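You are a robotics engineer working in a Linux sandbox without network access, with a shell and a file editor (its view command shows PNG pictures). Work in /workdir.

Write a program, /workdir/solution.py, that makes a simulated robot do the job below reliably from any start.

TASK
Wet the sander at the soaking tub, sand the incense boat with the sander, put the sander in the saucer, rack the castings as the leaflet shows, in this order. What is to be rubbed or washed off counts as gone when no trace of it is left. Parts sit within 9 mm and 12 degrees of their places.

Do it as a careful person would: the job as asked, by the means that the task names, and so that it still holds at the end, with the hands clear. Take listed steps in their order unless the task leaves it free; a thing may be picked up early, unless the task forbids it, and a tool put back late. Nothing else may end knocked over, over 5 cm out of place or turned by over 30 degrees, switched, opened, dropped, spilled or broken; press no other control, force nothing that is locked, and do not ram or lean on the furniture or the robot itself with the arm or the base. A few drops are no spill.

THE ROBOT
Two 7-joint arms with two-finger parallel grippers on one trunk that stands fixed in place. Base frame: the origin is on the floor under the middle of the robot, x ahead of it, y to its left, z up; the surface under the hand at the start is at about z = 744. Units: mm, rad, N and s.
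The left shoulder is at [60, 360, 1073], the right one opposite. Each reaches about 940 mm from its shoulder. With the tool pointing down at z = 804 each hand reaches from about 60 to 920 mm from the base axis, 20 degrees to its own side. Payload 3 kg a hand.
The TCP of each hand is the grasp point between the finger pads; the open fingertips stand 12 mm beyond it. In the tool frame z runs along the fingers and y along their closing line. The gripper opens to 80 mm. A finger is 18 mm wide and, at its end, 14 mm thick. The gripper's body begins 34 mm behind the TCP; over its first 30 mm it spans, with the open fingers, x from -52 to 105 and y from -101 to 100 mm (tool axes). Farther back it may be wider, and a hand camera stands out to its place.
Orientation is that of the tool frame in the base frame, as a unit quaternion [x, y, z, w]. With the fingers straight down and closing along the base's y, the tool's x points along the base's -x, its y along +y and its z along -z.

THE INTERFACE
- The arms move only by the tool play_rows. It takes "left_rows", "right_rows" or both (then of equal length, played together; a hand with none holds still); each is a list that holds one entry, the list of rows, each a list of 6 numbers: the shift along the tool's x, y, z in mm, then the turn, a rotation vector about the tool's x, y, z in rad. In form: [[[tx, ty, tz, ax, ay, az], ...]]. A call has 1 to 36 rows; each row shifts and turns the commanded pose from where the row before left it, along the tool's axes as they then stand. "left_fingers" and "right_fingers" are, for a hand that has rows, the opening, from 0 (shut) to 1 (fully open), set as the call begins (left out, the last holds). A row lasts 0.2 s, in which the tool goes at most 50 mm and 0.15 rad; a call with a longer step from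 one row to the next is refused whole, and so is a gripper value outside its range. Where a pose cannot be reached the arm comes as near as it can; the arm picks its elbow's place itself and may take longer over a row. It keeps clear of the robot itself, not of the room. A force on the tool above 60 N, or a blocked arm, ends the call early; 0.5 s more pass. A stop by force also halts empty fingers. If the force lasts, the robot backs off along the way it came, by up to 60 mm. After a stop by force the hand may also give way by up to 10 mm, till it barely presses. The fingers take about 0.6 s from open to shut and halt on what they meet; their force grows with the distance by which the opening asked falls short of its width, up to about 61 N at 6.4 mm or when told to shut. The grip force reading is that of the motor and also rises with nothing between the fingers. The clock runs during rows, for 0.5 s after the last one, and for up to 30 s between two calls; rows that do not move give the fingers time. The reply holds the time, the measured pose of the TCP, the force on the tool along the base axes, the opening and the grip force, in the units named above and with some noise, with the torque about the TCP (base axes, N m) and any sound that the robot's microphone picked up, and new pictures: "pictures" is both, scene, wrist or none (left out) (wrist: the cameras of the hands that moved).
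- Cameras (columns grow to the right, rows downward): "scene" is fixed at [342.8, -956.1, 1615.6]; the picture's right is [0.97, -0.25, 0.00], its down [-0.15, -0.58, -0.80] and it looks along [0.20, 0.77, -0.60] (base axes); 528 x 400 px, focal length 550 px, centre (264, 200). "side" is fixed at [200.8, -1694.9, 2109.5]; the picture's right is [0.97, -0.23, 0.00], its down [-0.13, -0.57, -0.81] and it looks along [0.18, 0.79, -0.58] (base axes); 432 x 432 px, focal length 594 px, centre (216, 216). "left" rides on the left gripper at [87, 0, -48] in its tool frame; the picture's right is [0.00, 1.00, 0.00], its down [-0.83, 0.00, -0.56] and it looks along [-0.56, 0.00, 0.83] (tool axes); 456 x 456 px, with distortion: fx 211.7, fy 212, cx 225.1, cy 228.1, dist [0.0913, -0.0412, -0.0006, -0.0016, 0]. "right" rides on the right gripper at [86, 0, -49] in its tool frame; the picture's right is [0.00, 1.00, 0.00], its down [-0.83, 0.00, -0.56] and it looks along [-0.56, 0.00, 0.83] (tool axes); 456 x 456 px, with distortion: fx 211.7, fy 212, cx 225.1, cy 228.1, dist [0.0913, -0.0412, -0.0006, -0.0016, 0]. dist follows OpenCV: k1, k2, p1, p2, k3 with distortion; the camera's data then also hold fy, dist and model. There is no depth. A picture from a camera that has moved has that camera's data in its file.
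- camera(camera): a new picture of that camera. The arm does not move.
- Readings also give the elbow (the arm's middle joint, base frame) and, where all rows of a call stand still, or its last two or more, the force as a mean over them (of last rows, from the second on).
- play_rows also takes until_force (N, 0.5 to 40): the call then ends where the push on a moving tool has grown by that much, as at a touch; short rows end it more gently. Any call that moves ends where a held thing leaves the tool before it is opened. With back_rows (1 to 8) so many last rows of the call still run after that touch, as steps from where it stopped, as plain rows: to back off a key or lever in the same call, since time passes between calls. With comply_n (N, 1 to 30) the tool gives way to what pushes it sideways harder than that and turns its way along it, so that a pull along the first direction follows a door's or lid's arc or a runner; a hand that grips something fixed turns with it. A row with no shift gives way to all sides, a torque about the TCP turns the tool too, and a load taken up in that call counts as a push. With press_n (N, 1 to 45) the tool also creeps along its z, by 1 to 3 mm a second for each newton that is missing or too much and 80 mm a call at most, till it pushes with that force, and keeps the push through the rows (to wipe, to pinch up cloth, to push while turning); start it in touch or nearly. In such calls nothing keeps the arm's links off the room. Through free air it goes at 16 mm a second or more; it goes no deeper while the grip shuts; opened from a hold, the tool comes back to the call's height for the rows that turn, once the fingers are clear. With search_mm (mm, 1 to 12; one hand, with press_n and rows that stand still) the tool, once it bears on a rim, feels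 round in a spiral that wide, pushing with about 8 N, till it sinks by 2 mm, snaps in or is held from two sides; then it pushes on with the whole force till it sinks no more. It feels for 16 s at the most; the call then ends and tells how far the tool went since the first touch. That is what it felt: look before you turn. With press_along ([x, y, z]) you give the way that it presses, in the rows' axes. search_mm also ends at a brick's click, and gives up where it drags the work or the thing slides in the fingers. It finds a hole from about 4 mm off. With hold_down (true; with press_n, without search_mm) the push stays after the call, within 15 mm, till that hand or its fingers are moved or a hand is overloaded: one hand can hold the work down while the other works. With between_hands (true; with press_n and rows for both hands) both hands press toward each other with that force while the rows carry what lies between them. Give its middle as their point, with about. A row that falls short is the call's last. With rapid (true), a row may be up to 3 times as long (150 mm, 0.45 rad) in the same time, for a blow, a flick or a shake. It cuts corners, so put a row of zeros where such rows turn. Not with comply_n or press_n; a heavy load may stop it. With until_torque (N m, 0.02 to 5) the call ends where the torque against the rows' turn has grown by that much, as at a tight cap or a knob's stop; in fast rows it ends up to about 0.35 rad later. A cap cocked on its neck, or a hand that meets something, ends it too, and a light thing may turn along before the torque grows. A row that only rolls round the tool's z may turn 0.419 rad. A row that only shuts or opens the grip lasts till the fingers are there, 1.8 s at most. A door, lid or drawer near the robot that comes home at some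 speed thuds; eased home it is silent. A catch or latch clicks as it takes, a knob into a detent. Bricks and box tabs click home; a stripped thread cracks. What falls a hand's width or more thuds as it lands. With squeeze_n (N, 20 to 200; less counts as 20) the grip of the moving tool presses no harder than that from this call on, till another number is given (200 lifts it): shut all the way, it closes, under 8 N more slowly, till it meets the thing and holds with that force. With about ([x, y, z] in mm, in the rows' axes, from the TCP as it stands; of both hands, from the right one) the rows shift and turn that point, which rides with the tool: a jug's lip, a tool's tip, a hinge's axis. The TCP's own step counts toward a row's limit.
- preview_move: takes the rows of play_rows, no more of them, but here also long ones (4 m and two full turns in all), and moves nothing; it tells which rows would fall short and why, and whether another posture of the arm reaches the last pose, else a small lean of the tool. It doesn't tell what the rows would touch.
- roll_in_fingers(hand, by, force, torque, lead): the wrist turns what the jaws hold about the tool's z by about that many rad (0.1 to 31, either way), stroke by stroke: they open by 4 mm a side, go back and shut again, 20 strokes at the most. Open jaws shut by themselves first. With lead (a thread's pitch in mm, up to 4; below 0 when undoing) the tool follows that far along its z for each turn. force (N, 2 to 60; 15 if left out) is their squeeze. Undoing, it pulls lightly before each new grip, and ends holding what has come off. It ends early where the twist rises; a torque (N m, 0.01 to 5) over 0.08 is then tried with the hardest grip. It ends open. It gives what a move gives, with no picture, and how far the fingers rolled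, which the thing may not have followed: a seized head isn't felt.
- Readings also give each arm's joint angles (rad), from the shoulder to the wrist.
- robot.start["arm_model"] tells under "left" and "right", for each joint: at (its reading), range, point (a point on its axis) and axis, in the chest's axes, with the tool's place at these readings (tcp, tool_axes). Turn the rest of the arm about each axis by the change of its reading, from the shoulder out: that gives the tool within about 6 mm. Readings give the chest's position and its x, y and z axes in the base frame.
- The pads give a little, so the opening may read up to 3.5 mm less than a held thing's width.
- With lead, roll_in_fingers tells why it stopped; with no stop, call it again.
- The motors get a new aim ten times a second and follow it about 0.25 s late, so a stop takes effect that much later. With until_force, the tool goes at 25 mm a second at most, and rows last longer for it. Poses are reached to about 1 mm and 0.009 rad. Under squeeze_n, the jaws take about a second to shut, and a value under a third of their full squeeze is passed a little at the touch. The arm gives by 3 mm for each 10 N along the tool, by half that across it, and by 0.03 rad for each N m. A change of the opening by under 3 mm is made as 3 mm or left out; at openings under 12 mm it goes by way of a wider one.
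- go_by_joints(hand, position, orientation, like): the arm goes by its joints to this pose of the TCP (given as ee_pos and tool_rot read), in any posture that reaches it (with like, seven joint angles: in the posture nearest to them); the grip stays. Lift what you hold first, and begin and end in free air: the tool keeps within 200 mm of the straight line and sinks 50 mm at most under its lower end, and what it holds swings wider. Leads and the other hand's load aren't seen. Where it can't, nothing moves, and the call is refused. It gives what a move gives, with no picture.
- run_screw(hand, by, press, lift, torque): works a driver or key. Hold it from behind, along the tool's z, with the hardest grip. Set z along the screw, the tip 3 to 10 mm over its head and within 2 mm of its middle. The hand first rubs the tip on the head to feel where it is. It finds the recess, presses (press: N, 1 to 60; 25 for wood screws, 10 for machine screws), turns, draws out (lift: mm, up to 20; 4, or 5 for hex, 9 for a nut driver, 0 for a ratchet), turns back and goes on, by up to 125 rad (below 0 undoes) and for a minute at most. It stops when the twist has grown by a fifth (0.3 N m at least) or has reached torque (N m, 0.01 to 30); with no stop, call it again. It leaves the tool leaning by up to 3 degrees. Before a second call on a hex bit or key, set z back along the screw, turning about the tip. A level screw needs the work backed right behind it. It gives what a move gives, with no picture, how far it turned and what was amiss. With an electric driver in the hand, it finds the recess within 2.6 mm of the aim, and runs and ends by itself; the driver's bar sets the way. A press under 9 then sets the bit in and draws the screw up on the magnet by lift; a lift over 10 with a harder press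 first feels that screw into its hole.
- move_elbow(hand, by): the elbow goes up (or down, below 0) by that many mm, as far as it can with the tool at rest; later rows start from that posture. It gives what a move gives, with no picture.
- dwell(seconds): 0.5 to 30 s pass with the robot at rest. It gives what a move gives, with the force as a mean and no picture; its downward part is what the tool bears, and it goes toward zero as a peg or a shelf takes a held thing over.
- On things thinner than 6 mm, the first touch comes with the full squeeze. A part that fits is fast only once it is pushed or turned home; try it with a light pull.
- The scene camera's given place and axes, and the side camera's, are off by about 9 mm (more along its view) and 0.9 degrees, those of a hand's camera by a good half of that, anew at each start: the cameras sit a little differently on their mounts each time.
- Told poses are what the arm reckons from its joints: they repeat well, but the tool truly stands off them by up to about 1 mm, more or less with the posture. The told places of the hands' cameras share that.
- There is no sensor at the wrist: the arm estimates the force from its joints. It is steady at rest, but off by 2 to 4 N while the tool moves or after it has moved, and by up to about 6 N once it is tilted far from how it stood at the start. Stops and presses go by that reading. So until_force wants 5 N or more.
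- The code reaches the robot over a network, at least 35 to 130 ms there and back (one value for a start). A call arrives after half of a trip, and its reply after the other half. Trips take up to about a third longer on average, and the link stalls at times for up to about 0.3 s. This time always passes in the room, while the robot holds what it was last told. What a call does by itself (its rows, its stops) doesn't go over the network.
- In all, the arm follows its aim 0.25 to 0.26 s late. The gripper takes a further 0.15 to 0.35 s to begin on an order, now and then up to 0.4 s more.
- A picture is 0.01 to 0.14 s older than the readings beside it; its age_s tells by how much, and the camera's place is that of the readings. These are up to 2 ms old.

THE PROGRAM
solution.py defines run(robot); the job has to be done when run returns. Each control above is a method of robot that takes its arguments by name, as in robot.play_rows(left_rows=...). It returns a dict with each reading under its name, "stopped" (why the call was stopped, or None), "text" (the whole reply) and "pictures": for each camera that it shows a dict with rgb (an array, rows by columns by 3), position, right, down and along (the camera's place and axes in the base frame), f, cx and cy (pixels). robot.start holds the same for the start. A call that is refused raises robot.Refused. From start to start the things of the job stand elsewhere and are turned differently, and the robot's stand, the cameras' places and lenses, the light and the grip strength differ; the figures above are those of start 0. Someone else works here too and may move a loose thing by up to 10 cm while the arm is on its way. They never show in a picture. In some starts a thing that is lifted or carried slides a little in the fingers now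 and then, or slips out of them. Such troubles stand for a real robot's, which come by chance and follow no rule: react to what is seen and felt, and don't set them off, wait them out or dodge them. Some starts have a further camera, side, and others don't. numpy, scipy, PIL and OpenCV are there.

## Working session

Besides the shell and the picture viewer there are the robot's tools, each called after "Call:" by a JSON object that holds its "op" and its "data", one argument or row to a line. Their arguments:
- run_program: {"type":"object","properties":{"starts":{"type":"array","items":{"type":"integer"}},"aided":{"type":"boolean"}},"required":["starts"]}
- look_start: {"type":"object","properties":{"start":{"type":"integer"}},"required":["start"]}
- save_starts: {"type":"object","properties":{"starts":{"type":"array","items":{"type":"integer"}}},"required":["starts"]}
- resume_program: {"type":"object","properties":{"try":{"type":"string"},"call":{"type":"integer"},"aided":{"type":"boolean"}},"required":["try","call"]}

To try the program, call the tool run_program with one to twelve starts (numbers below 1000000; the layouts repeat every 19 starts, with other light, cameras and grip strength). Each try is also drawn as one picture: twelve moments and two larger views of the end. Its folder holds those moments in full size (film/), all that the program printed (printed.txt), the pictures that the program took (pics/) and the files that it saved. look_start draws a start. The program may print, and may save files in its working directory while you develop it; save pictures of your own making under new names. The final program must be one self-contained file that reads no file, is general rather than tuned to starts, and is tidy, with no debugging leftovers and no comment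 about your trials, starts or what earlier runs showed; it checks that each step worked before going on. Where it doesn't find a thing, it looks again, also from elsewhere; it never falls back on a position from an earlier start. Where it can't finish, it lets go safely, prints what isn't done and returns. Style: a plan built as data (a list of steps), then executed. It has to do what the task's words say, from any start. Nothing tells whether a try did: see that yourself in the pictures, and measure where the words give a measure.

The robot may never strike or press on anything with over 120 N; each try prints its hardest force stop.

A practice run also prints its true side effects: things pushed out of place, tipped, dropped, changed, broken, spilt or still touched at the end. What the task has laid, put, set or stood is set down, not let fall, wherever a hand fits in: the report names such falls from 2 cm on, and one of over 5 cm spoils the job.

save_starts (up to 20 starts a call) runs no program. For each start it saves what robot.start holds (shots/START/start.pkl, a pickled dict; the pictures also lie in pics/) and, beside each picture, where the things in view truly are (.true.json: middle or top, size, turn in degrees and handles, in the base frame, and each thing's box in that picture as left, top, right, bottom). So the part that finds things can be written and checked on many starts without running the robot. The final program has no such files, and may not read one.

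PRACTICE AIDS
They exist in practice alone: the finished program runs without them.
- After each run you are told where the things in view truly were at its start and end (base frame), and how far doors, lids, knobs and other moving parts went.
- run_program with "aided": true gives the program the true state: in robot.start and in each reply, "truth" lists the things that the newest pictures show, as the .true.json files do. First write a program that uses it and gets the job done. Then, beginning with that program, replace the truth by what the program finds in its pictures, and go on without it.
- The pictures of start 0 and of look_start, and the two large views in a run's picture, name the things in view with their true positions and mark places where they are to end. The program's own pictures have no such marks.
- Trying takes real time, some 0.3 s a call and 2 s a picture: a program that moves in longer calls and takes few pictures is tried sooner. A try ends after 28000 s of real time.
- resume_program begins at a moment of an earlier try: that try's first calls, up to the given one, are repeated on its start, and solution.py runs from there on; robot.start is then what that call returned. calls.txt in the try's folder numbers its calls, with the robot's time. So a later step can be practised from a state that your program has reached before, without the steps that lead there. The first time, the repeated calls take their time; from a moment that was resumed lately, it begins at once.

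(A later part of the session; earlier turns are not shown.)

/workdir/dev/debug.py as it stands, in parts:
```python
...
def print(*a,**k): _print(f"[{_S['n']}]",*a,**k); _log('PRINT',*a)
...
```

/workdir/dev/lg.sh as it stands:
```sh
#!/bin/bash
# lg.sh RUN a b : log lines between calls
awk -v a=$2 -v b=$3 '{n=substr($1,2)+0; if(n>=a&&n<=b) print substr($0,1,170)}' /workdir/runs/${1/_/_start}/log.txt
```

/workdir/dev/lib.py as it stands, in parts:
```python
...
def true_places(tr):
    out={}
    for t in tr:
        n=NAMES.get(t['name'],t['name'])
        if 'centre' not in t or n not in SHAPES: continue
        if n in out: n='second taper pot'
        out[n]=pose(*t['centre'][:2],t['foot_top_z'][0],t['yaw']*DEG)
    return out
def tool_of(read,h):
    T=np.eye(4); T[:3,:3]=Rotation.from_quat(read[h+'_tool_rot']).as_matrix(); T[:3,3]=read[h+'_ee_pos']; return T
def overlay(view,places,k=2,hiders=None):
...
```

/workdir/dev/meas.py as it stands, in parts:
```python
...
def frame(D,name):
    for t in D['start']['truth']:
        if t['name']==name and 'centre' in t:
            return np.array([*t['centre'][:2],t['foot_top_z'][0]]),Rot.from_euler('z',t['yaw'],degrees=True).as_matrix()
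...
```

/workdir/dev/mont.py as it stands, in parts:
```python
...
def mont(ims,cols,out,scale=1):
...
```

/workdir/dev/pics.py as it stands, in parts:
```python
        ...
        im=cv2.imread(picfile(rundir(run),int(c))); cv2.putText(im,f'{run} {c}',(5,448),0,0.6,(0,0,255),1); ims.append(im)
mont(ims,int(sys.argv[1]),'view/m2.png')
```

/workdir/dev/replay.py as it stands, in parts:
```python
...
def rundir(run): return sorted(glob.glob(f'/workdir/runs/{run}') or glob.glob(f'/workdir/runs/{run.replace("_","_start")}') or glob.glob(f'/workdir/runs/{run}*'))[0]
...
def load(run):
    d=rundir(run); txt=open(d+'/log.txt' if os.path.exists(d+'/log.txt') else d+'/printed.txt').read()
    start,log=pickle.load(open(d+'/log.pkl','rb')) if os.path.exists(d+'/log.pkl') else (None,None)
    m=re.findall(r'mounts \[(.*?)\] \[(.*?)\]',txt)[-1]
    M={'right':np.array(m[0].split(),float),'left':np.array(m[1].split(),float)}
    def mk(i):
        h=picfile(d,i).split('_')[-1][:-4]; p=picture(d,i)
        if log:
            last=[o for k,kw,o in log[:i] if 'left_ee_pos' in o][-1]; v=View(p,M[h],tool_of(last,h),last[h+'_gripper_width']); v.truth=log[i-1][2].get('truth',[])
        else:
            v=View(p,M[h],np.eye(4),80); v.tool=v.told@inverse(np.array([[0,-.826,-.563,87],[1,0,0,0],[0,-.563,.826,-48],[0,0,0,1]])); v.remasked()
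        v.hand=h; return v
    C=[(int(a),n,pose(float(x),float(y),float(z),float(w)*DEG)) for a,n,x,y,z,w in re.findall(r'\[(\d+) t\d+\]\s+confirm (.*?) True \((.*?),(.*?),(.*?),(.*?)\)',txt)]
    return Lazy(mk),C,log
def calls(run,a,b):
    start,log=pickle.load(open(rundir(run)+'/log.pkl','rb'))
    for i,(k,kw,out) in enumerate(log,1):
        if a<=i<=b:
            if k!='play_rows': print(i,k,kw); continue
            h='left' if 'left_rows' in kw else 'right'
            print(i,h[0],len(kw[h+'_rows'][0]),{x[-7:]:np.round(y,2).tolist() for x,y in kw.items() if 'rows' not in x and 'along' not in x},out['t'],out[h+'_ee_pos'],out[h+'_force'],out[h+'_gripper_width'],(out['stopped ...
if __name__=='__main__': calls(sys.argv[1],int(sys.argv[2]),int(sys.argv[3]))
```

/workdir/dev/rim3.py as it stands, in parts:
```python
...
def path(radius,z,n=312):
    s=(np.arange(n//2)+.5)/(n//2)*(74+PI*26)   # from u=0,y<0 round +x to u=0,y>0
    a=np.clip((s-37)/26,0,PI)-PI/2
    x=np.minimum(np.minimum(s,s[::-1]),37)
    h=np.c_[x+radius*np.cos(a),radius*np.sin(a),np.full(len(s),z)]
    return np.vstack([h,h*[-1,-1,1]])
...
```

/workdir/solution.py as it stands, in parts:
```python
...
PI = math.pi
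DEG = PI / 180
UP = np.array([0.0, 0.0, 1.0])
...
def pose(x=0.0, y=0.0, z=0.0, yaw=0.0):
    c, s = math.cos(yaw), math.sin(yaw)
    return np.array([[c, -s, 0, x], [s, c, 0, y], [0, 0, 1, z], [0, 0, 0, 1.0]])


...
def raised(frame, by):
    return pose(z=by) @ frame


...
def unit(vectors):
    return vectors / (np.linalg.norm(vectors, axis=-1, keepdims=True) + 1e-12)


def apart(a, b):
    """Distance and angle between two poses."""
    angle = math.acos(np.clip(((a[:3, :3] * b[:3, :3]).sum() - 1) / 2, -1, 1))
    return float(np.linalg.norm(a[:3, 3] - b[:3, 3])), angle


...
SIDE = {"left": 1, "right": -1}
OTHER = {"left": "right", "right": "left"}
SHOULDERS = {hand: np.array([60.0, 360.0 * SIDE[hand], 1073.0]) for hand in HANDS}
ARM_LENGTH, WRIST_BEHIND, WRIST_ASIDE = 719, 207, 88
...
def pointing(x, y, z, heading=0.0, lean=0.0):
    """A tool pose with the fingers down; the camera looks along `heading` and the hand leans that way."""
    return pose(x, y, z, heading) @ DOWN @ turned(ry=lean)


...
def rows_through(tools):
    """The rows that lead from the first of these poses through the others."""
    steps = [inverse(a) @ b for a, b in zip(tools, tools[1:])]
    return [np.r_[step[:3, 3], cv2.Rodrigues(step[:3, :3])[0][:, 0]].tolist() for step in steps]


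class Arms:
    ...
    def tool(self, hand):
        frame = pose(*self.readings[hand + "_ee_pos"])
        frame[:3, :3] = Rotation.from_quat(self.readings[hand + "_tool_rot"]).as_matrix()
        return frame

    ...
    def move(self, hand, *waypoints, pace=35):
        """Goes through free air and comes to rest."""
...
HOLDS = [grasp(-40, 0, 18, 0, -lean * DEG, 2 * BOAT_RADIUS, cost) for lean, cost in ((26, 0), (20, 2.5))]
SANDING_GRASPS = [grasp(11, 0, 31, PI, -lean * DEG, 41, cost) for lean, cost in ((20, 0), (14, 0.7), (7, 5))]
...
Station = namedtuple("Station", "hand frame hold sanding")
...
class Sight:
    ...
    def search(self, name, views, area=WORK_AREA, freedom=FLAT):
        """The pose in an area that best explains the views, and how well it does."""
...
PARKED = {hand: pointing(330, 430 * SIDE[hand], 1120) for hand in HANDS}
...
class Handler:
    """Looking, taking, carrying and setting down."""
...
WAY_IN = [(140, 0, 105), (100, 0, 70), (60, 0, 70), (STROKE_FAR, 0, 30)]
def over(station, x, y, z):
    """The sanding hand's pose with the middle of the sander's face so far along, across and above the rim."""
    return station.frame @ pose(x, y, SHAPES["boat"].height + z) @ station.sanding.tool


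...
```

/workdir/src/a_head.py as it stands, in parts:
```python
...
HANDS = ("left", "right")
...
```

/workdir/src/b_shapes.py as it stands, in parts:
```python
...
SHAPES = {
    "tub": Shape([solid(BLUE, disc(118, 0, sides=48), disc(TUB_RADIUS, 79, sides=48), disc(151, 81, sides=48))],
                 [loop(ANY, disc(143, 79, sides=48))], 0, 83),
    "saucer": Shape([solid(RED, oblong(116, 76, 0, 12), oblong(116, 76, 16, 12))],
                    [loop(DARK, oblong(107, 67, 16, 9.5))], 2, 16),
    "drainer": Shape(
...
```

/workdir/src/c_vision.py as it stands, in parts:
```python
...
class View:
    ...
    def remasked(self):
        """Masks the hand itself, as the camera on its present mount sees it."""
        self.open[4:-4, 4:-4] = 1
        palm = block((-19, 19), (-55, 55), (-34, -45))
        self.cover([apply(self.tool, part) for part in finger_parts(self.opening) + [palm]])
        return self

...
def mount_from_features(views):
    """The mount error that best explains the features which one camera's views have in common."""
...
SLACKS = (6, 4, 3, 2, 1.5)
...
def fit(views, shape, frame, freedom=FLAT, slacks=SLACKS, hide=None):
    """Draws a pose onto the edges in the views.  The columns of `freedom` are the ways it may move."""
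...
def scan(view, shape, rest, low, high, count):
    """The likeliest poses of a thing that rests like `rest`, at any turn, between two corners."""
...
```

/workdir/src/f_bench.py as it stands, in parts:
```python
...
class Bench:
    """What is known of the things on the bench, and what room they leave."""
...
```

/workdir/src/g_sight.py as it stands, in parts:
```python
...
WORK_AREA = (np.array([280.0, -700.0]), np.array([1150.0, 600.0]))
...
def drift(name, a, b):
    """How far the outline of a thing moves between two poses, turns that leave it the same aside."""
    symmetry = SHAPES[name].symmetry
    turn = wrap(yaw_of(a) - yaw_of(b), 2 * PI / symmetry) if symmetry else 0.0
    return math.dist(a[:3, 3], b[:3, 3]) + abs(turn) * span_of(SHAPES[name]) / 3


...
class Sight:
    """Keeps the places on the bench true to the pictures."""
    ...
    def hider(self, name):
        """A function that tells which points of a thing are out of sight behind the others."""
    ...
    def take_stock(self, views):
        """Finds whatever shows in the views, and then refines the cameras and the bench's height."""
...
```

```bash
cd /workdir && cat > dev/joints.py <<'E'
from replay import *
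import matplotlib; matplotlib.use('Agg')
import matplotlib.pyplot as plt
runs=sys.argv[1:]
fig,ax=plt.subplots(len(runs),2,figsize=(15,2.3*len(runs)),squeeze=False)
for r,a in zip(runs,ax):
    start,log=pickle.load(open(rundir(r)+'/log.pkl','rb'))
    for h,b in zip(HANDS,a):
        I=[i for i,(k,kw,o) in enumerate(log,1) if h+'_joint angles' in o]
        Q=np.array([log[i-1][2][h+'_joint angles'] for i in I])
        for j in (0,1,2,4): b.plot(I,Q[:,j],label=f'j{j+1}',lw=1)
        b.set_title(r+' '+h,fontsize=8); b.grid()
ax[0,0].legend(fontsize=7); plt.tight_layout(); plt.savefig('view/m2.png',dpi=90)
E
python3 dev/joints.py 019_1 019_3 019_6 019_7 019_8 && echo ok; python3 -c "
import pickle;s,l=pickle.load(open('/workdir/runs/019_start1/log.pkl','rb'));print(s['arm_model']['left'])"
```

```text
{'at': [0.25325, -0.07348, 0.09547, 2.21343, 0.00803, 1.00095, 0.34366], 'range': [[-2.86234, 2.86234], [-1.72788, 1.72788], [-2.86234, 2.86234], [0.10472, 3.03687], [-2.86234, 2.86234], [-0.57596, 3.12414], [-3.64774, 2.07694]], 'point': [[60.0, 360.0, 0.0], [60.0, 360.0, 0.0], [37.5, 365.8, 315.1], [114.9, 337.7, 321.2], [461.0, 213.0, 183.6], [461.0, 213.0, 183.6], [543.8, 183.3, 76.6]], 'axis': [[0.0, 0.0, -1.0], [0.2506, 0.9681, 0.0], [0.0711, -0.0184, -0.9973], [0.3414, 0.9399, 0.007], [-0.7929, 0.284, 0.5392], [0.3373, 0.9414, 0.0002], [-0.0004, 0.0, 1.0]], 'slides': [False, False, False, False, False, False, False], 'tcp': [543.9, 183.3, -23.4], 'tool_axes': [[-1.0, 0.0004, -0.0004], [0.0004, 1.0, 0.0], [0.0004, 0.0, -1.0]]}Traceback (most recent call last):
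  File "/workdir/dev/joints.py", line 2, in <module>
    import matplotlib; matplotlib.use('Agg')
    ^^^^^^^^^^^^^^^^^
ModuleNotFoundError: No module named 'matplotlib'
```

```bash
cd /workdir && cat > dev/joints.py <<'E'
from replay import *
runs=sys.argv[1:]; ims=[]
for r in runs:
    start,log=pickle.load(open(rundir(r)+'/log.pkl','rb'))
    for h in HANDS:
        im=np.full((190,720,3),255,np.uint8)
        I=np.array([i for i,(k,kw,o) in enumerate(log,1) if h+'_joint angles' in o])
        Q=np.array([log[i-1][2][h+'_joint angles'] for i in I]); X=I*700/I.max()+10
        for v in range(-3,4): cv2.line(im,(0,95-30*v),(720,95-30*v),(220,220,220) if v else (120,120,120))
        for i in range(0,I.max(),50): cv2.putText(im,str(i),(int(i*700/I.max()+5),186),0,.35,(0,0,0))
        for j,c in zip((0,1,2,4),((0,0,255),(0,160,0),(255,0,0),(0,0,0))): cv2.polylines(im,[np.c_[X,95-30*Q[:,j]].astype(np.int32)],False,c,1,cv2.LINE_AA)
        cv2.putText(im,r+' '+h+' j1 red j2 green j3 blue j5 black',(5,14),0,.4,(0,0,0)); ims.append(im)
mont(ims,2,'view/m2.png')
E
python3 dev/joints.py 019_1 019_3 019_6 019_7 019_8 && echo ok
```

```text
ok
```

View /workdir/view/m2.png

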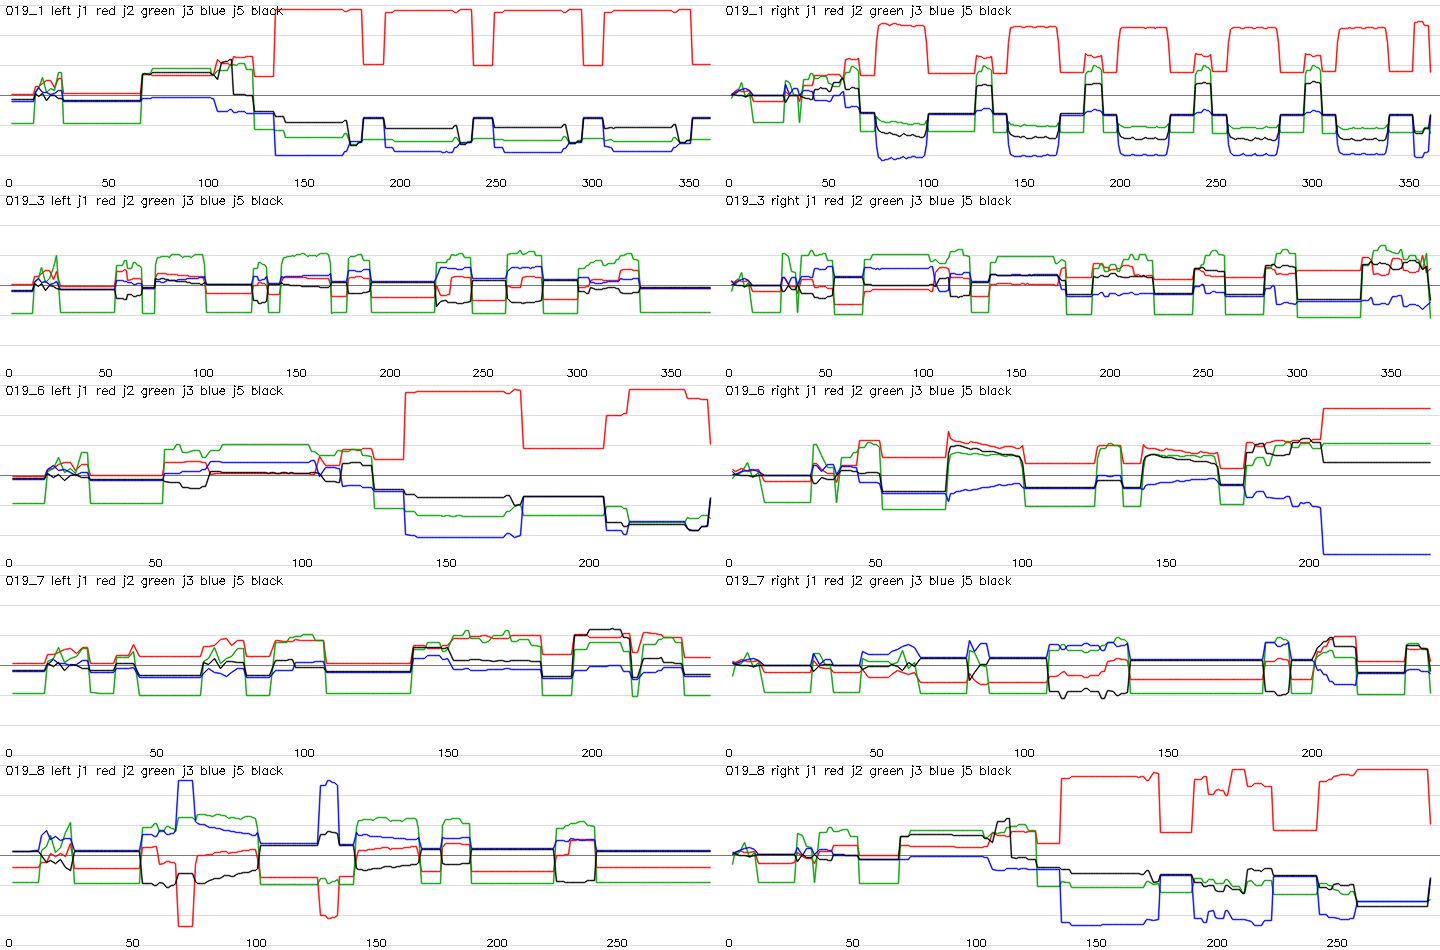

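```bash
cd /workdir && cat > dev/exp3.py <<'E'
import re,pickle
def run(robot):
    H=Handler(robot); a=H.arms
    def q(h): return np.round(a.readings[h+'_joint angles'],2).tolist()
    def sag(h):
        t=a.tool(h); w=unit(t[:3,3]-WRIST_BEHIND*t[:3,2]-SHOULDERS[h]); e=np.array(a.readings[h+'_elbow'])-SHOULDERS[h]
        return round(math.acos(min(1,unit(np.cross(w,e))@unit(np.cross(w,UP)))),2)
    def up(h,say=False):
        b=(sag(h),q(h),a.readings['t']); t=a.tool(h); a.readings=robot.move_elbow(hand=h,by=300)
        if say: print('  elbow',b,sag(h),q(h),a.readings['t'],np.round(apart(t,a.tool(h)),3),a.readings['stopped'],[l for l in a.readings['text'].split('\n') if not l.startswith(('left_','right_','chest','t:'))])
    def park(h,say=False):
        a.move(h,PARKED[h]); b=q(h),a.readings['t']
        a.readings=robot.go_by_joints(hand=h,position=PARKED[h][:3,3].tolist(),orientation=[0,1,0,0],like=[0,-1,0,2.4,0,.7,0])
        if say: print('  joints',b,q(h),a.readings['t'],[l for l in a.readings['text'].split('\n') if not l.startswith(('left_','right_','chest','t:'))])
    for h in HANDS: park(h,True)
    n=0
    for xy,hand,turns in (((600,150),'right',(-30,0,30,45)),((720,20),'right',(0,30)),((640,-160),'left',(-30,0,30)),((460,-130),'left',(-15,15,60)),((580,-100),'right',(-45,0,45)),((600,0),'left',(-60,0,45))):
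        for turn in turns:
            hold=HOLDS[0]; sd=SANDING_GRASPS[1]; o=OTHER[hand]; n+=1
            st=Station(hand,pose(*xy,850,SIDE[hand]*PI/2+turn*DEG),hold,sd)
            def test():
                tools=[a.tool(hand)]+[over(st,*p) for p in WAY_IN]+[over(st,x,y,0) for y in (12,-12) for x in (49,39,31,23,15,7)]
                t=robot.preview_move(**{hand+'_rows':[rows_through(tools)]})['text']
                m=re.search(hand+r' hand would fall short: row ([\d, ]+)',t)
                bad=[int(x) for x in re.findall(r'\d+',m.group(1))] if m else []
                s=''.join('x' if k in bad else '.' for k in range(1,17)); return s[:4]+' '+s[4:10]+' '+s[10:]
            try:
                a.move(o,raised(st.frame@hold.tool,40),st.frame@hold.tool); a.move(hand,over(st,*WAY_IN[0]))
                s=sag(o),sag(hand); r0=test(); up(o,n<3); up(hand,n<3); print(xy,hand,turn,s,r0,'|',test(),sag(o),sag(hand),'j7',q(o)[6],q(hand)[6])
            except (Setback,robot.Refused) as e: print(xy,hand,turn,e)
            park(hand,n<3); a.move(o,raised(a.tool(o),40)); park(o)
E
cat src/*.py dev/exp3.py > solution.py
echo == 7; dev/lg.sh 019_7 20 49 | grep -v mounts | cut -c1-170 | head -12; dev/lg.sh 019_7 95 243 | grep -v "mounts\|lowered"
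```

```text
== 7
[22 t45] stock level 750.2 tub(589.2,119.2,750.2,-1)0.45 leafl(879.6,-131.5,750.2,-94)0.65 drain(655.8,-406.0,750.2,-88)0.71 sauce(487.5,-339.1,750.2,80)0.72 sande(623.3,
[34 t104] stock level 750.1 tub(589.3,120.2,750.1,-1)0.45 leafl(880.5,-132.0,750.1,-94)0.64 drain(655.8,-406.4,750.1,-88)0.72 sauce(486.8,-339.9,750.1,80)0.71 sande(623.5
[38 t144]     search taper pot (658.3,58.6,754.1,109) 0.56
[38 t144]   confirm taper pot True (658.3,58.6,754.1,0) 0.56 err [5.3, -19.4, 0.1] 0.0 tilt 180
[40 t147]     search cube pot (767.4,-79.5,750.1,-148) 0.6
[40 t147]   confirm cube pot True (767.4,-79.5,750.1,-148) 0.6 err [238.4, -259.5, -3.9] 31.1 tilt 180
[42 t149]     search six-sided pot (656.6,170.4,754.1,33) 0.32
[42 t149]   confirm six-sided pot False False False 
[44 t153]     search six-sided pot (677.3,90.8,754.1,-171) 0.5
[44 t153]   confirm six-sided pot False False False 
[47 t164]     search six-sided pot (677.3,90.8,754.1,-171) 0.5
[47 t164]   confirm six-sided pot False False False 
[98 t310]   took True 6.5
[98 t310] set down left (511.4,-159.2,750.2,105)
[100 t314]   in hand boat  [2.7, -0.4, -0.5] -0.3 err [-1.1, -0.1, -0.2] 0.2 tilt 0
[108 t328]   confirm boat True (513.4,-158.6,750.2,104) 0.86 err [-0.6, -0.6, 0.2] -0.6 tilt 0
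[108 t328] take right sander w41 z-9 l-14
[112 t343]   confirm sander True (623.8,-167.1,750.2,178) 0.89 err [-0.2, -0.1, 0.2] 0.1 tilt 0
[116 t352]   took True 40.1
[117 t354] STOP stopped in row 4 (right hand): the held thing left the tool; the commanded pose is now the measured one
[117 t354] PRINT wet the sander at the soaking tub: the right hand fell short: stopped in row 4 (right hand): the held thing left the tool; the commanded pose is now the 
[124 t364] take right sander w41 z-9 l-14
[126 t366]   confirm sander True (622.5,-165.4,750.2,177) 0.87 err [0.5, -0.4, 0.2] -0.5 tilt 0
[130 t376]   took True 40.1
[132 t380]   in hand sander  [1.1, -0.6, 0.5] -1.0 err [0.3, 0.3, 0.5] -0.2 tilt 0
[132 t380]   confirm tub True (590.5,128.8,750.2,0) 0.8 err [-0.5, -0.2, 0.7] 0.0 tilt 0
[137 t393] sand half 3
[137 t393] take left boat w56 z-2 l-26
[142 t408]   confirm boat True (513.1,-158.7,750.2,105) 0.92 err [-0.9, -0.7, 0.2] -0.5 tilt 0
[146 t418] PRINT sand the incense boat: the left hand did not close on the boat as it should
[151 t427] sand half 3
[151 t427] take left boat w56 z-2 l-26
[153 t429]     search boat (596.3,-191.0,750.2,104) 0.76
[153 t429]   confirm boat True (596.3,-191.0,750.2,104) 0.76 err [-0.7, -0.0, 0.2] -0.5 tilt 0
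[153 t429]   took False 79.7
[153 t429] sanded 3
[153 t429] take left boat w56 z1 l0
[155 t432]   confirm boat True (596.3,-191.1,750.2,104) 0.9 err [-0.7, -0.1, 0.2] -0.2 tilt 0
[159 t441]   took True 54.2
[159 t441] set down left (511.4,-159.2,750.2,105)
[160 t443] STOP stopped in row 4 (left hand): the held thing left the tool; the commanded pose is now the measured one
[160 t443] PRINT sand the incense boat: the left hand fell short: stopped in row 4 (left hand): the held thing left the tool; the commanded pose is now the measured one
[165 t451] take left boat w56 z1 l0
[167 t453]     search boat (599.5,-192.0,750.2,102) 0.86
[167 t453]   confirm boat True (599.5,-192.0,750.2,102) 0.86 err [-0.5, -0.0, 0.2] -0.2 tilt 0
[167 t453]   took False 79.9
[167 t453] take left boat w56 z1 l0
[169 t455]   confirm boat True (599.5,-192.1,750.2,102) 0.92 err [-0.5, -0.1, 0.2] 0.0 tilt 0
[173 t465]   took True 54.2
[173 t465] set down left (511.4,-159.2,750.2,105)
[175 t467]   in hand boat  [0.1, 0.7, 0.6] -0.2 err [-0.4, 0.1, 1.1] -0.2 tilt 0
[183 t480]   confirm boat True (511.8,-158.8,750.2,105) 0.92 err [-1.2, 0.2, 0.2] 0.2 tilt 0
[188 t496]   in hand sander  [-0.1, -0.1, -0.3] -0.2 err [0.6, 0.7, 0.9] 0.1 tilt 1
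[188 t496]   confirm tub True (590.5,128.9,750.2,0) 0.82 err [-0.5, -0.1, 0.7] 0.0 tilt 0
[193 t509] sand half 3
[193 t509] take left boat w56 z-2 l-26
[198 t524]   confirm boat True (511.8,-158.9,750.2,105) 0.92 err [-1.2, 0.1, 0.2] 0.2 tilt 0
[202 t534]   took True 54.7
[208 t550] PRINT sand the incense boat: the strokes were cut short: out of reach
[219 t573] station right (551.4,-189.2,750.2,-120) [-26, -14]
[219 t573] take left boat w56 z1 l0
[222 t586]   confirm boat True (511.8,-159.0,750.2,105) 0.9 err [-1.2, -0.0, 0.2] 0.3 tilt 0
[226 t596]   took True 54.2
[226 t596] set down left (551.4,-189.2,750.2,60)
[227 t598] STOP stopped in row 9 (left hand): the held thing left the tool; the commanded pose is now the measured one
[227 t598] PRINT sand the incense boat: the left hand fell short: stopped in row 9 (left hand): the held thing left the tool; the commanded pose is now the measured one
[243 t637] PRINT Not done: sand the incense boat; put the sander in the saucer; rack the incense boat; rack a taper pot; rack the other taper pot; rack the cube pot; rack
[243 t637] end cpu 159
```

Call:
{"op": "run_program", "data": {
  "starts": [3],
  "aided": true
}}

```text
start 3: the program ran to its end; ended at 459 s after 202 calls; force stops 0; side effects: none; picture: runs/020_start3/film.png
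truly, at the start (base frame, mm): sander middle [635.0, -33.0, 751.0], turned 174.0 degrees; soaking tub middle [730.0, 203.0, 773.0], turned 99.0 degrees; incense boat middle [807.0, -54.0, 741.0], turned 34.0 degrees; saucer top [646.0, -235.0, 735.0], turned 86.0 degrees; peg drainer middle [833.0, -339.0, 767.0], turned -91.0 degrees; taper pot middle [799.0, 162.0, 769.0], turned 99.0 degrees; taper pot middle [772.0, 271.0, 769.0], turned 99.0 degrees; cube pot middle [662.0, 244.0, 757.0], turned 99.0 degrees; six-sided pot middle [689.0, 134.0, 762.0], turned 99.0 degrees; saucer middle [646.0, -235.0, 739.0], turned -94.0 degrees
truly, at the end (base frame, mm): sander middle [635.0, -33.0, 751.0], turned 174.0 degrees; soaking tub middle [730.0, 203.0, 773.0], turned 99.0 degrees; incense boat middle [807.0, -54.0, 741.0], turned 34.0 degrees; saucer top [646.0, -235.0, 735.0], turned 86.0 degrees; peg drainer middle [833.0, -339.0, 767.0], turned -91.0 degrees; taper pot middle [799.0, 162.0, 769.0], turned 99.0 degrees; taper pot middle [772.0, 271.0, 769.0], turned 99.0 degrees; cube pot middle [662.0, 244.0, 757.0], turned 99.0 degrees; six-sided pot middle [689.0, 134.0, 762.0], turned 99.0 degrees
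0.53, 2.15, 0.02, 0.63, -0.4] 22.6 [0.1 0. ] None ['right hand out of reach, approached as far as the arm can: row 1']
(600, 150) right -30 (0.08, 0.08) .... .....x .....x | .... .....x ....xx 0.08 0.08 j7 -2.29 -0.4
  joints ([-0.32, -0.92, 0.05, 2.71, 0.04, 1.35, -0.3], 26.5) [-0.32, -0.92, 0.05, 2.71, 0.04, 1.35, -0.3] 27.3 []
  elbow (0.08, [0.29, 0.36, -0.05, 2.18, 0.82, 0.66, -2.0], 45.4) 0.08 [0.29, 0.36, -0.05, 2.18, 0.82, 0.66, -2.0] 46.3 [0.173 0.   ] None ['left hand out of reach, approached as far as the arm can: row 1']
  elbow (0.1, [0.22, 0.32, 0.35, 1.88, 0.14, 0.83, -1.1], 46.3) 0.1 [0.22, 0.32, 0.35, 1.88, 0.14, 0.83, -1.1] 47.2 [0.    0.002] None ['right hand out of reach, approached as far as the arm can: row 1']
(600, 150) right 0 (0.08, 0.1) .... ...... ...... | .... ...... ...... 0.08 0.1 j7 -2.0 -1.1
  joints ([-0.29, -0.92, 0.03, 2.71, 0.03, 1.35, -0.28], 51.1) [-0.29, -0.92, 0.03, 2.71, 0.03, 1.35, -0.28] 51.9 []
(600, 150) right 30 (0.08, 0.17) .... ...... ...... | .... ...... ...... 0.08 0.17 j7 -1.7 -1.61
(600, 150) right 45 (0.01, 0.21) .... .....x ...... | .... .....x ...... 0.01 0.21 j7 -1.42 -1.82
(720, 20) right 0 (0.12, 0.06) .... ...... ...... | .... ...... ...... 0.12 0.06 j7 -1.53 -1.38
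(720, 20) right 30 (0.15, 0.13) .... ...... ...... | .... ...... ...... 0.16 0.13 j7 -0.94 -1.82
(640, -160) left -30 (0.06, 0.18) .... ...... .....x | .... ...... .....x 0.07 0.17 j7 -1.62 -1.61
(640, -160) left 0 (0.05, 0.1) .... ...... ...... | .... ...... ...... 0.05 0.1 j7 -1.95 -1.11
(640, -160) left 30 (0.07, 0.09) .... ....xx .....x | .... ....xx .....x 0.07 0.09 j7 -2.28 -0.42
(460, -130) left -15 (0.09, 0.01) .... ...... ...... | .... ...... ...... 0.09 0.0 j7 -2.03 -1.41
(460, -130) left 15 (0.09, 0.06) .... .....x ...... | .... .....x ...... 0.09 0.06 j7 -2.24 -0.8
(460, -130) left 60 (0.12, 0.29) .... .....x .....x | .... .....x .....x 0.12 0.22 j7 -2.65 0.38
(580, -100) right -45 (0.13, 0.03) .... ...... ...... | .... ...... ...... 0.13 0.03 j7 -1.98 -0.64
(580, -100) right 0 (0.14, 0.02) .... ...... ...... | .... ...... ...... 0.14 0.01 j7 -1.35 -1.64
(580, -100) right 45 (0.23, 0.0) .... ...... ...... | .... ...... ...... 0.1 0.0 j7 0.08 -2.25
(600, 0) left -60 (0.19, 0.13) .... ...... ...... | .... ...... ...... 0.19 0.13 j7 0.82 -2.25
(600, 0) left 0 (0.05, 0.0) .... ...... ...... | .... ...... ...... 0.05 0.0 j7 -1.64 -1.44
(600, 0) left 45 (0.02, 0.06) .... .....x ...... | .... .....x ...... 0.02 0.06 j7 -2.18 -0.43
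```

```bash
cd /workdir && cat > dev/exp4.py <<'E'

def run(robot):
    H=Handler(robot); a=H.arms
    def q(h): return np.round(a.readings[h+'_joint angles'],2).tolist()
    def sag(h):
        t=a.tool(h); w=unit(t[:3,3]-WRIST_BEHIND*t[:3,2]-SHOULDERS[h]); e=np.array(a.readings[h+'_elbow'])-SHOULDERS[h]
        return round(math.acos(min(1,unit(np.cross(w,e))@unit(np.cross(w,UP)))),2)
    def do(h,k,**kw):
        b=(sag(h),q(h),a.readings['t']); t=a.tool(h); a.readings=getattr(robot,k)(hand=h,**kw)
        print(h,k,b,sag(h),q(h),a.readings['t'],np.round(apart(t,a.tool(h)),3),a.readings['stopped'],[l[-60:] for l in a.readings['text'].split('\n') if not l.startswith(('left_','right_','chest','t:'))])
    for i in range(2): do('left','move_elbow',by=300)
    do('right','move_elbow',by=300)
    do('right','go_by_joints',position=PARKED['right'][:3,3].tolist(),orientation=[0,1,0,0],like=[0,-0.9,0,2.7,0,1.35,0])
    for h in (-2.2,0,1.5,0,-2.6,0):
        a.move('left',pointing(620,60,950,h)); print(h,sag('left'),q('left'))
    do('left','move_elbow',by=300)
E
cat src/*.py dev/exp4.py > solution.py; python3 dev/replay.py 019_6 204 208
python3 - <<'E'
import sys; sys.path.insert(0,'/workdir/dev')
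from replay import *
for r,h,a,b in (('019_1','left',60,137),('019_8','right',55,137)):
    start,log=pickle.load(open(rundir(r)+'/log.pkl','rb')); last=-1
    for i,(k,kw,o) in enumerate(log,1):
        if h+'_rows' in kw and k=='play_rows' and i<b:
            t=tool_of(o,h); w=unit(t[:3,3]-WRIST_BEHIND*t[:3,2]-SHOULDERS[h]); e=np.array(o[h+'_elbow'])-SHOULDERS[h]
            s=math.acos(min(1,unit(np.cross(w,e))@unit(np.cross(w,UP))))
            if abs(s-last)>.12: print(r,i,round(s,2),o[h+'_joint angles'],o[h+'_ee_pos'])
            last=s
E
```

```text
204 r 4 {'fingers': 1.0} 568.6 [675.3, -139.7, 889.1] [-0.1, 1.2, -0.3] 80.0   
205 camera {'camera': 'right'}
206 r 2 {} 570.1 [675.0, -139.5, 894.1] [-1.6, 0.6, -0.7] 80.0   
207 r 20 {} 574.6 [330.7, -430.4, 1121.1] [-0.3, 1.1, 0.6] 80.0   
208 l 27 {} 580.6 [608.2, 246.0, 862.2] [-0.7, -0.3, 0.6] 79.5   
019_1 1 0.21 [0.005, -0.942, -0.201, 2.71, -0.166, 1.367, -0.08] [329.6, 429.3, 1118.9]
019_1 13 0.01 [0.271, 0.113, 0.093, 1.84, 0.049, 1.44, 0.22] [560.1, 159.9, 1088.7]
019_1 28 0.24 [0.038, -0.944, -0.222, 2.7, -0.187, 1.382, -0.054] [329.8, 429.0, 1121.9]
019_1 108 0.44 [1.192, 0.819, -0.543, 1.56, 0.503, 0.904, -0.281] [571.0, -118.1, 849.8]
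019_1 127 0.79 [0.614, -1.162, -0.609, 2.667, -0.553, 1.564, 0.347] [330.8, 429.3, 1120.5]
019_8 2 0.0 [0.052, 0.016, 0.072, 1.963, 0.035, 1.422, 0.12] [559.9, -290.7, 1089.2]
019_8 28 0.18 [0.068, 0.719, 0.248, 1.52, -0.206, 0.927, 0.113] [745.1, -173.0, 885.2]
019_8 30 0.01 [-0.044, 0.642, -0.009, 1.6, 0.007, 0.897, 0.995] [754.1, -395.7, 894.5]
019_8 37 0.15 [0.117, 0.761, 0.183, 1.515, -0.157, 0.881, -2.253] [746.0, -173.2, 857.5]
019_8 43 0.01 [0.33, 0.77, -0.017, 1.667, 0.01, 0.7, -1.264] [706.6, -150.1, 796.6]
019_8 54 0.17 [-0.033, -0.937, -0.164, 2.705, -0.138, 1.37, -0.103] [329.8, -428.0, 1121.9]
019_8 109 0.36 [0.738, 0.763, -0.473, 1.625, 0.426, 0.86, -0.241] [708.5, -130.3, 849.4]
019_8 128 0.57 [0.394, -1.056, -0.48, 2.69, -0.417, 1.464, 0.192] [329.6, -429.7, 1119.5]
```

Call:
{"op": "resume_program", "data": {
  "try": "019_start6",
  "call": 207,
  "aided": true
}}

```text
start 6: the program ran to its end; ended at 613 s after 11 calls; force stops 0; side effects: none; picture: runs/021_start6/film.png
truly, at the start (base frame, mm): sander middle [595.0, 23.0, 769.0], turned 112.0 degrees; soaking tub middle [540.0, 289.0, 790.0], turned 99.0 degrees; incense boat middle [724.0, 54.0, 759.0], turned -98.0 degrees; saucer top [548.0, -144.0, 752.0], turned 101.0 degrees; peg drainer middle [727.0, -172.0, 785.0], turned -75.0 degrees; taper pot middle [609.0, 247.0, 787.0], turned 99.0 degrees; taper pot middle [582.0, 357.0, 787.0], turned 99.0 degrees; cube pot middle [472.0, 330.0, 775.0], turned 99.0 degrees; six-sided pot middle [499.0, 220.0, 780.0], turned 99.0 degrees; saucer middle [548.0, -144.0, 757.0], turned -79.0 degrees; liner flask middle [719.0, -437.0, 803.0], turned -78.0 degrees
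truly, at the end (base frame, mm): sander middle [549.0, -146.0, 773.0], turned 101.0 degrees; soaking tub middle [540.0, 289.0, 790.0], turned 99.0 degrees; incense boat middle [675.0, -139.0, 772.0], turned -75.0 degrees; saucer top [548.0, -144.0, 752.0], turned 101.0 degrees; peg drainer middle [727.0, -172.0, 785.0], turned -75.0 degrees; taper pot middle [609.0, 247.0, 787.0], turned 99.0 degrees; taper pot middle [582.0, 357.0, 787.0], turned 99.0 degrees; cube pot middle [472.0, 330.0, 775.0], turned 99.0 degrees; six-sided pot middle [499.0, 220.0, 780.0], turned 99.0 degrees; saucer middle [548.0, -144.0, 757.0], turned -79.0 degrees; drainer leaflet middle [898.0, 94.0, 881.0], turned -78.0 degrees
left move_elbow (1.09, [0.87, -1.36, -0.71, 2.64, -0.7, 1.74, 0.56], 574.6) 0.06 [-0.16, -0.94, -0.06, 2.71, -0.05, 1.36, -0.19] 576.7 [0.424 0.003] None ['t hand out of reach, approached as far as the arm can: row 1']
left move_elbow (0.06, [-0.16, -0.94, -0.06, 2.71, -0.05, 1.36, -0.19], 576.7) 0.07 [-0.16, -0.94, -0.06, 2.71, -0.06, 1.36, -0.18] 577.5 [0.3   0.002] None ['t hand out of reach, approached as far as the arm can: row 1']
right move_elbow (0.59, [2.21, 1.06, -2.64, 2.68, 0.43, 1.48, -0.72], 577.5) 0.34 [2.48, 0.96, -2.83, 2.7, 0.26, 1.4, -0.53] 578.7 [0.245 0.   ] None ['t hand out of reach, approached as far as the arm can: row 1']
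right go_by_joints (0.34, [2.48, 0.96, -2.83, 2.7, 0.26, 1.4, -0.53], 578.7) 0.14 [-0.08, -0.93, -0.14, 2.71, -0.11, 1.36, -0.14] 584.4 [1.208 0.007] None []
-2.2 0.05 [0.38, 0.4, 0.12, 1.86, -0.06, 0.89, -1.67]
0 0.07 [0.65, 0.4, -0.17, 1.86, 0.09, 0.89, 0.44]
1.5 0.18 [0.87, 0.42, -0.42, 1.86, 0.22, 0.9, 1.85]
0 0.07 [0.65, 0.4, -0.17, 1.85, 0.08, 0.9, 0.44]
-2.6 0.09 [0.3, 0.4, 0.21, 1.86, -0.1, 0.9, -2.05]
0 0.08 [0.66, 0.4, -0.18, 1.86, 0.09, 0.89, 0.44]
left move_elbow (0.08, [0.66, 0.4, -0.18, 1.86, 0.09, 0.89, 0.44], 611.7) 0.08 [0.66, 0.4, -0.18, 1.86, 0.09, 0.89, 0.44] 612.6 [0.    0.002] None ['t hand out of reach, approached as far as the arm can: row 1']
```

```bash
cd /workdir && cat > dev/t9.py <<'E'
from replay import *
run=sys.argv[1]
V,C,log=load(run); start=pickle.load(open(rundir(run)+'/log.pkl','rb'))[0]
idx=[i for i,(k,kw,o) in enumerate(log,1) if k=='camera'][:15]
views=[V[i] for i in idx]; T=true_places(start['truth'])
B=Bench(); B.level=T['tub'][2,3]; B.places=dict(T); S=Sight(B)
for n,f in T.items():
    g,s=fit(views,SHAPES[n],f,slacks=SLACKS[2:],hide=S.hider(n)); g2,s2=fit(views,SHAPES[n],f,hide=S.hider(n)); print(n,g[:2,3]-f[:2,3],round(s,2),g2[:2,3]-f[:2,3],round(s2,2))
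n='tub'; f=T[n]
for sl in ((13,6.5),(6,),(4,)): g,s=fit(views,SHAPES[n],f,slacks=sl); print(sl,g[:2,3]-f[:2,3],s)
for v in views: print([ (g[:2,3]-f[:2,3]).round().tolist() for g in scan(v,SHAPES[n],pose(z=B.level),*WORK_AREA,3)])
mont([overlay(views[i],T,1.3,{n:S.hider(n) for n in T}) for i in (0,5,6,7,9,10)],3,'view/m1.png')
E
python3 dev/t9.py 019_7
```

```text
sander [-0.35 -0.41] 0.89 [-0.36 -0.42] 0.89
tub [-0.5  -0.13] 0.85 [-0.51 -0.13] 0.85
boat [-0.05 -0.76] 0.87 [-0.05 -0.79] 0.87
drainer [ 0.57 -1.37] 0.8 [ 0.58 -1.64] 0.8
taper pot [-0.62 -0.4 ] 0.8 [-0.65 -0.41] 0.8
second taper pot [-0.33 -0.44] 0.83 [-0.34 -0.45] 0.83
cube pot [-0.11 -0.36] 0.81 [-0.15 -0.4 ] 0.82
six-sided pot [-0.31 -0.4 ] 0.84 [-0.32 -0.45] 0.84
saucer [-0.09  0.17] 0.77 [-0.1   0.18] 0.77
(13, 6.5) [-0.49 -0.19] 0.8520753127634937
(6,) [-0.47 -0.15] 0.8529240406094577
(4,) [-0.46 -0.14] 0.8520876144203494
[[-1.0, -19.0], [-31.0, -29.0], [19.0, 11.0]]
[[199.0, -789.0], [-41.0, -519.0], [-91.0, -699.0]]
[[-21.0, -9.0], [-31.0, -39.0], [9.0, -19.0]]
[[9.0, -9.0], [-1.0, 21.0], [-61.0, -49.0]]
[[9.0, -9.0], [-1.0, 21.0], [-11.0, -39.0]]
[[-1.0, 1.0], [9.0, 31.0], [-11.0, -29.0]]
[[-1.0, -9.0], [9.0, 21.0], [-11.0, -39.0]]
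[[-1.0, 1.0], [-11.0, -29.0], [-31.0, 11.0]]
[[-1.0, -9.0], [9.0, 21.0], [-81.0, -429.0]]
[[-1.0, 1.0], [-11.0, 31.0], [-11.0, -29.0]]
[[-1.0, 1.0], [9.0, -29.0], [-11.0, 31.0]]
[[-1.0, -9.0], [189.0, -429.0], [29.0, 1.0]]
[[-11.0, -9.0], [19.0, 1.0], [-1.0, -39.0]]
[[199.0, -809.0], [119.0, -459.0], [-61.0, -789.0]]
[[129.0, -559.0], [-101.0, -449.0], [39.0, -299.0]]
```

```bash
cd /workdir && grep -n "mounts\|stock" runs/019_start7/log.txt | cut -c1-420; cat > dev/t10.py <<'E'
from replay import *
def survey_views(run):
    V,C,log=load(run); start=pickle.load(open(rundir(run)+'/log.pkl','rb'))[0]
    idx=[i for i,(k,kw,o) in enumerate(log,1) if k=='camera'][:15]
    views=[V[i] for i in idx]
    for own in (views[:5],views[5:10]):
        own[0].mount[:]=0; [v.remasked() for v in own]; own[0].mount[:]=mount_from_features(own)
    [v.remasked() for v in views]
    return views,true_places(start.get('truth',[]))
if __name__=='__main__':
  for run in sys.argv[1:]:
    views,T=survey_views(run); B=Bench(); S=Sight(B); old=S.search
    def se(n,*a,**k):
        t=time.time(); f,s=old(n,*a,**k); 
        if n=='tub' or len(sys.argv)==2: print('  ',n,f is not None and n in T and f[:3,3]-T[n][:3,3],round(s,2),round(time.time()-t,1))
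        return f,s
    S.search=se; print(run,views[0].mount,views[5].mount)
    for k in (10,15):
        S.take_stock(views[:k]); print(k,round(B.level-T['tub'][2,3],1),{n[:5]:(round(min(drift(n,f,T[m]) for m in T if SHAPES[m] is SHAPES[n]),1),round(fit(views[:k],SHAPES[n],f,slacks=(),hide=S.hider(n))[1],2)) for n,f in B.places.items() if n in T})
E
python3 dev/t10.py 019_7
```

```text
1:[22 t45] stock level 750.2 tub(589.2,119.2,750.2,-1)0.45 leafl(879.6,-131.5,750.2,-94)0.65 drain(655.8,-406.0,750.2,-88)0.71 sauce(487.5,-339.1,750.2,80)0.72 sande(623.3,-167.8,750.2,179)0.61 boat(561.0,-74.2,750.2,-176)0.68
2:[22 t45] mounts [ -0.1   3.   -5.6 -10.4   9.6   4.2] [-15.5  10.2  -0.1   4.9  20.7  16.9]
3:[34 t104] stock level 750.1 tub(589.3,120.2,750.1,-1)0.45 leafl(880.5,-132.0,750.1,-94)0.64 drain(655.8,-406.4,750.1,-88)0.72 sauce(486.8,-339.9,750.1,80)0.71 sande(623.5,-167.7,750.1,178)0.59 boat(561.0,-73.6,750.1,-176)0.66
4:[34 t104] mounts [ -0.3   3.1  -6.5 -10.    9.8   5.3] [-14.6  10.7   0.8   9.1  20.4  11.9]
36:[76 t220] stock level 750.1 tub(590.6,128.9,750.1,180)0.84 leafl(880.9,-131.3,750.1,-94)0.94 drain(656.4,-406.8,750.1,-88)0.82 sauce(486.8,-339.5,750.1,-100)0.78 sande(623.6,-167.3,750.1,178)0.89 boat(561.0,-72.7,750.1,-176)0.89 taper(641.7,190.5,754.1,3)0.84 six-s(539.7,66.7,754.1,-149)0.86 cube (528.8,179.6,754.1,0)0.84 secon(652.3,77.7,754.1,-178)0.81
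37:[76 t220] mounts [ 0.6  3.7 -7.3 -9.5  8.6  4.6] [-1.4  2.3  8.2 -0.9  3.3  3.4]
38:[88 t279] stock level 750.2 tub(590.5,128.8,750.2,180)0.83 leafl(880.9,-131.4,750.2,-94)0.90 drain(656.4,-406.5,750.2,-88)0.82 sauce(486.8,-339.7,750.2,-100)0.78 sande(623.6,-167.3,750.2,178)0.89 boat(560.9,-72.8,750.2,-176)0.88 taper(641.6,190.5,754.2,3)0.83 six-s(539.8,66.6,754.2,-149)0.83 cube (528.9,179.5,754.2,0)0.83 secon(652.2,77.6,754.2,-178)0.80
39:[88 t279] mounts [ 0.7  3.6 -7.2 -9.7  8.2  4.4] [-1.5  2.3  8.3 -0.8  3.4  3.5]
019_7 [  0.93   1.28  -6.81 -14.86   6.48   4.51] [-17.63  11.88  -4.21   1.93  23.75  25.39]
   tub [ -1.71 -10.89   2.72] 0.42 1.4
   tub [ -1.38 -11.17   2.72] 0.43 1.4
   leaflet False 0.59 6.5
   drainer [-1.49 -0.84  2.72] 0.67 9.2
   saucer [0.07 0.99 2.72] 0.65 3.2
   sander [-1.72 -1.41  2.72] 0.52 6.0
   boat [-0.55 -3.11  2.72] 0.59 14.5
   taper pot [ -3.15 -10.18   2.72] 0.32 1.6
   second taper pot [   7.85 -123.18    2.72] 0.32 1.5
   cube pot [ 5.86 -4.59  2.72] 0.36 1.9
   six-sided pot [  2.92 -11.63   2.72] 0.36 1.7
10 0.2 {'tub': (10.0, 0.45), 'drain': (1.2, 0.71), 'sauce': (1.1, 0.72), 'sande': (1.3, 0.61), 'boat': (2.2, 0.68)}
   tub [-1.62 -9.58  0.21] 0.44 3.1
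   leaflet False 0.61 9.2
   saucer [0.21 0.39 0.21] 0.66 5.5
   sander [-0.77 -0.68  0.21] 0.56 9.7
   taper pot [-2.29 -4.22  0.21] 0.39 2.6
   second taper pot [   8.71 -117.22    0.21] 0.39 2.6
   cube pot [ 3.98 -5.81  0.21] 0.34 3.4
   six-sided pot [-0.73 -3.98  0.21] 0.37 2.9
15 0.1 {'tub': (9.0, 0.45), 'drain': (1.7, 0.72), 'sauce': (0.3, 0.71), 'sande': (1.0, 0.59), 'boat': (1.7, 0.66)}
```

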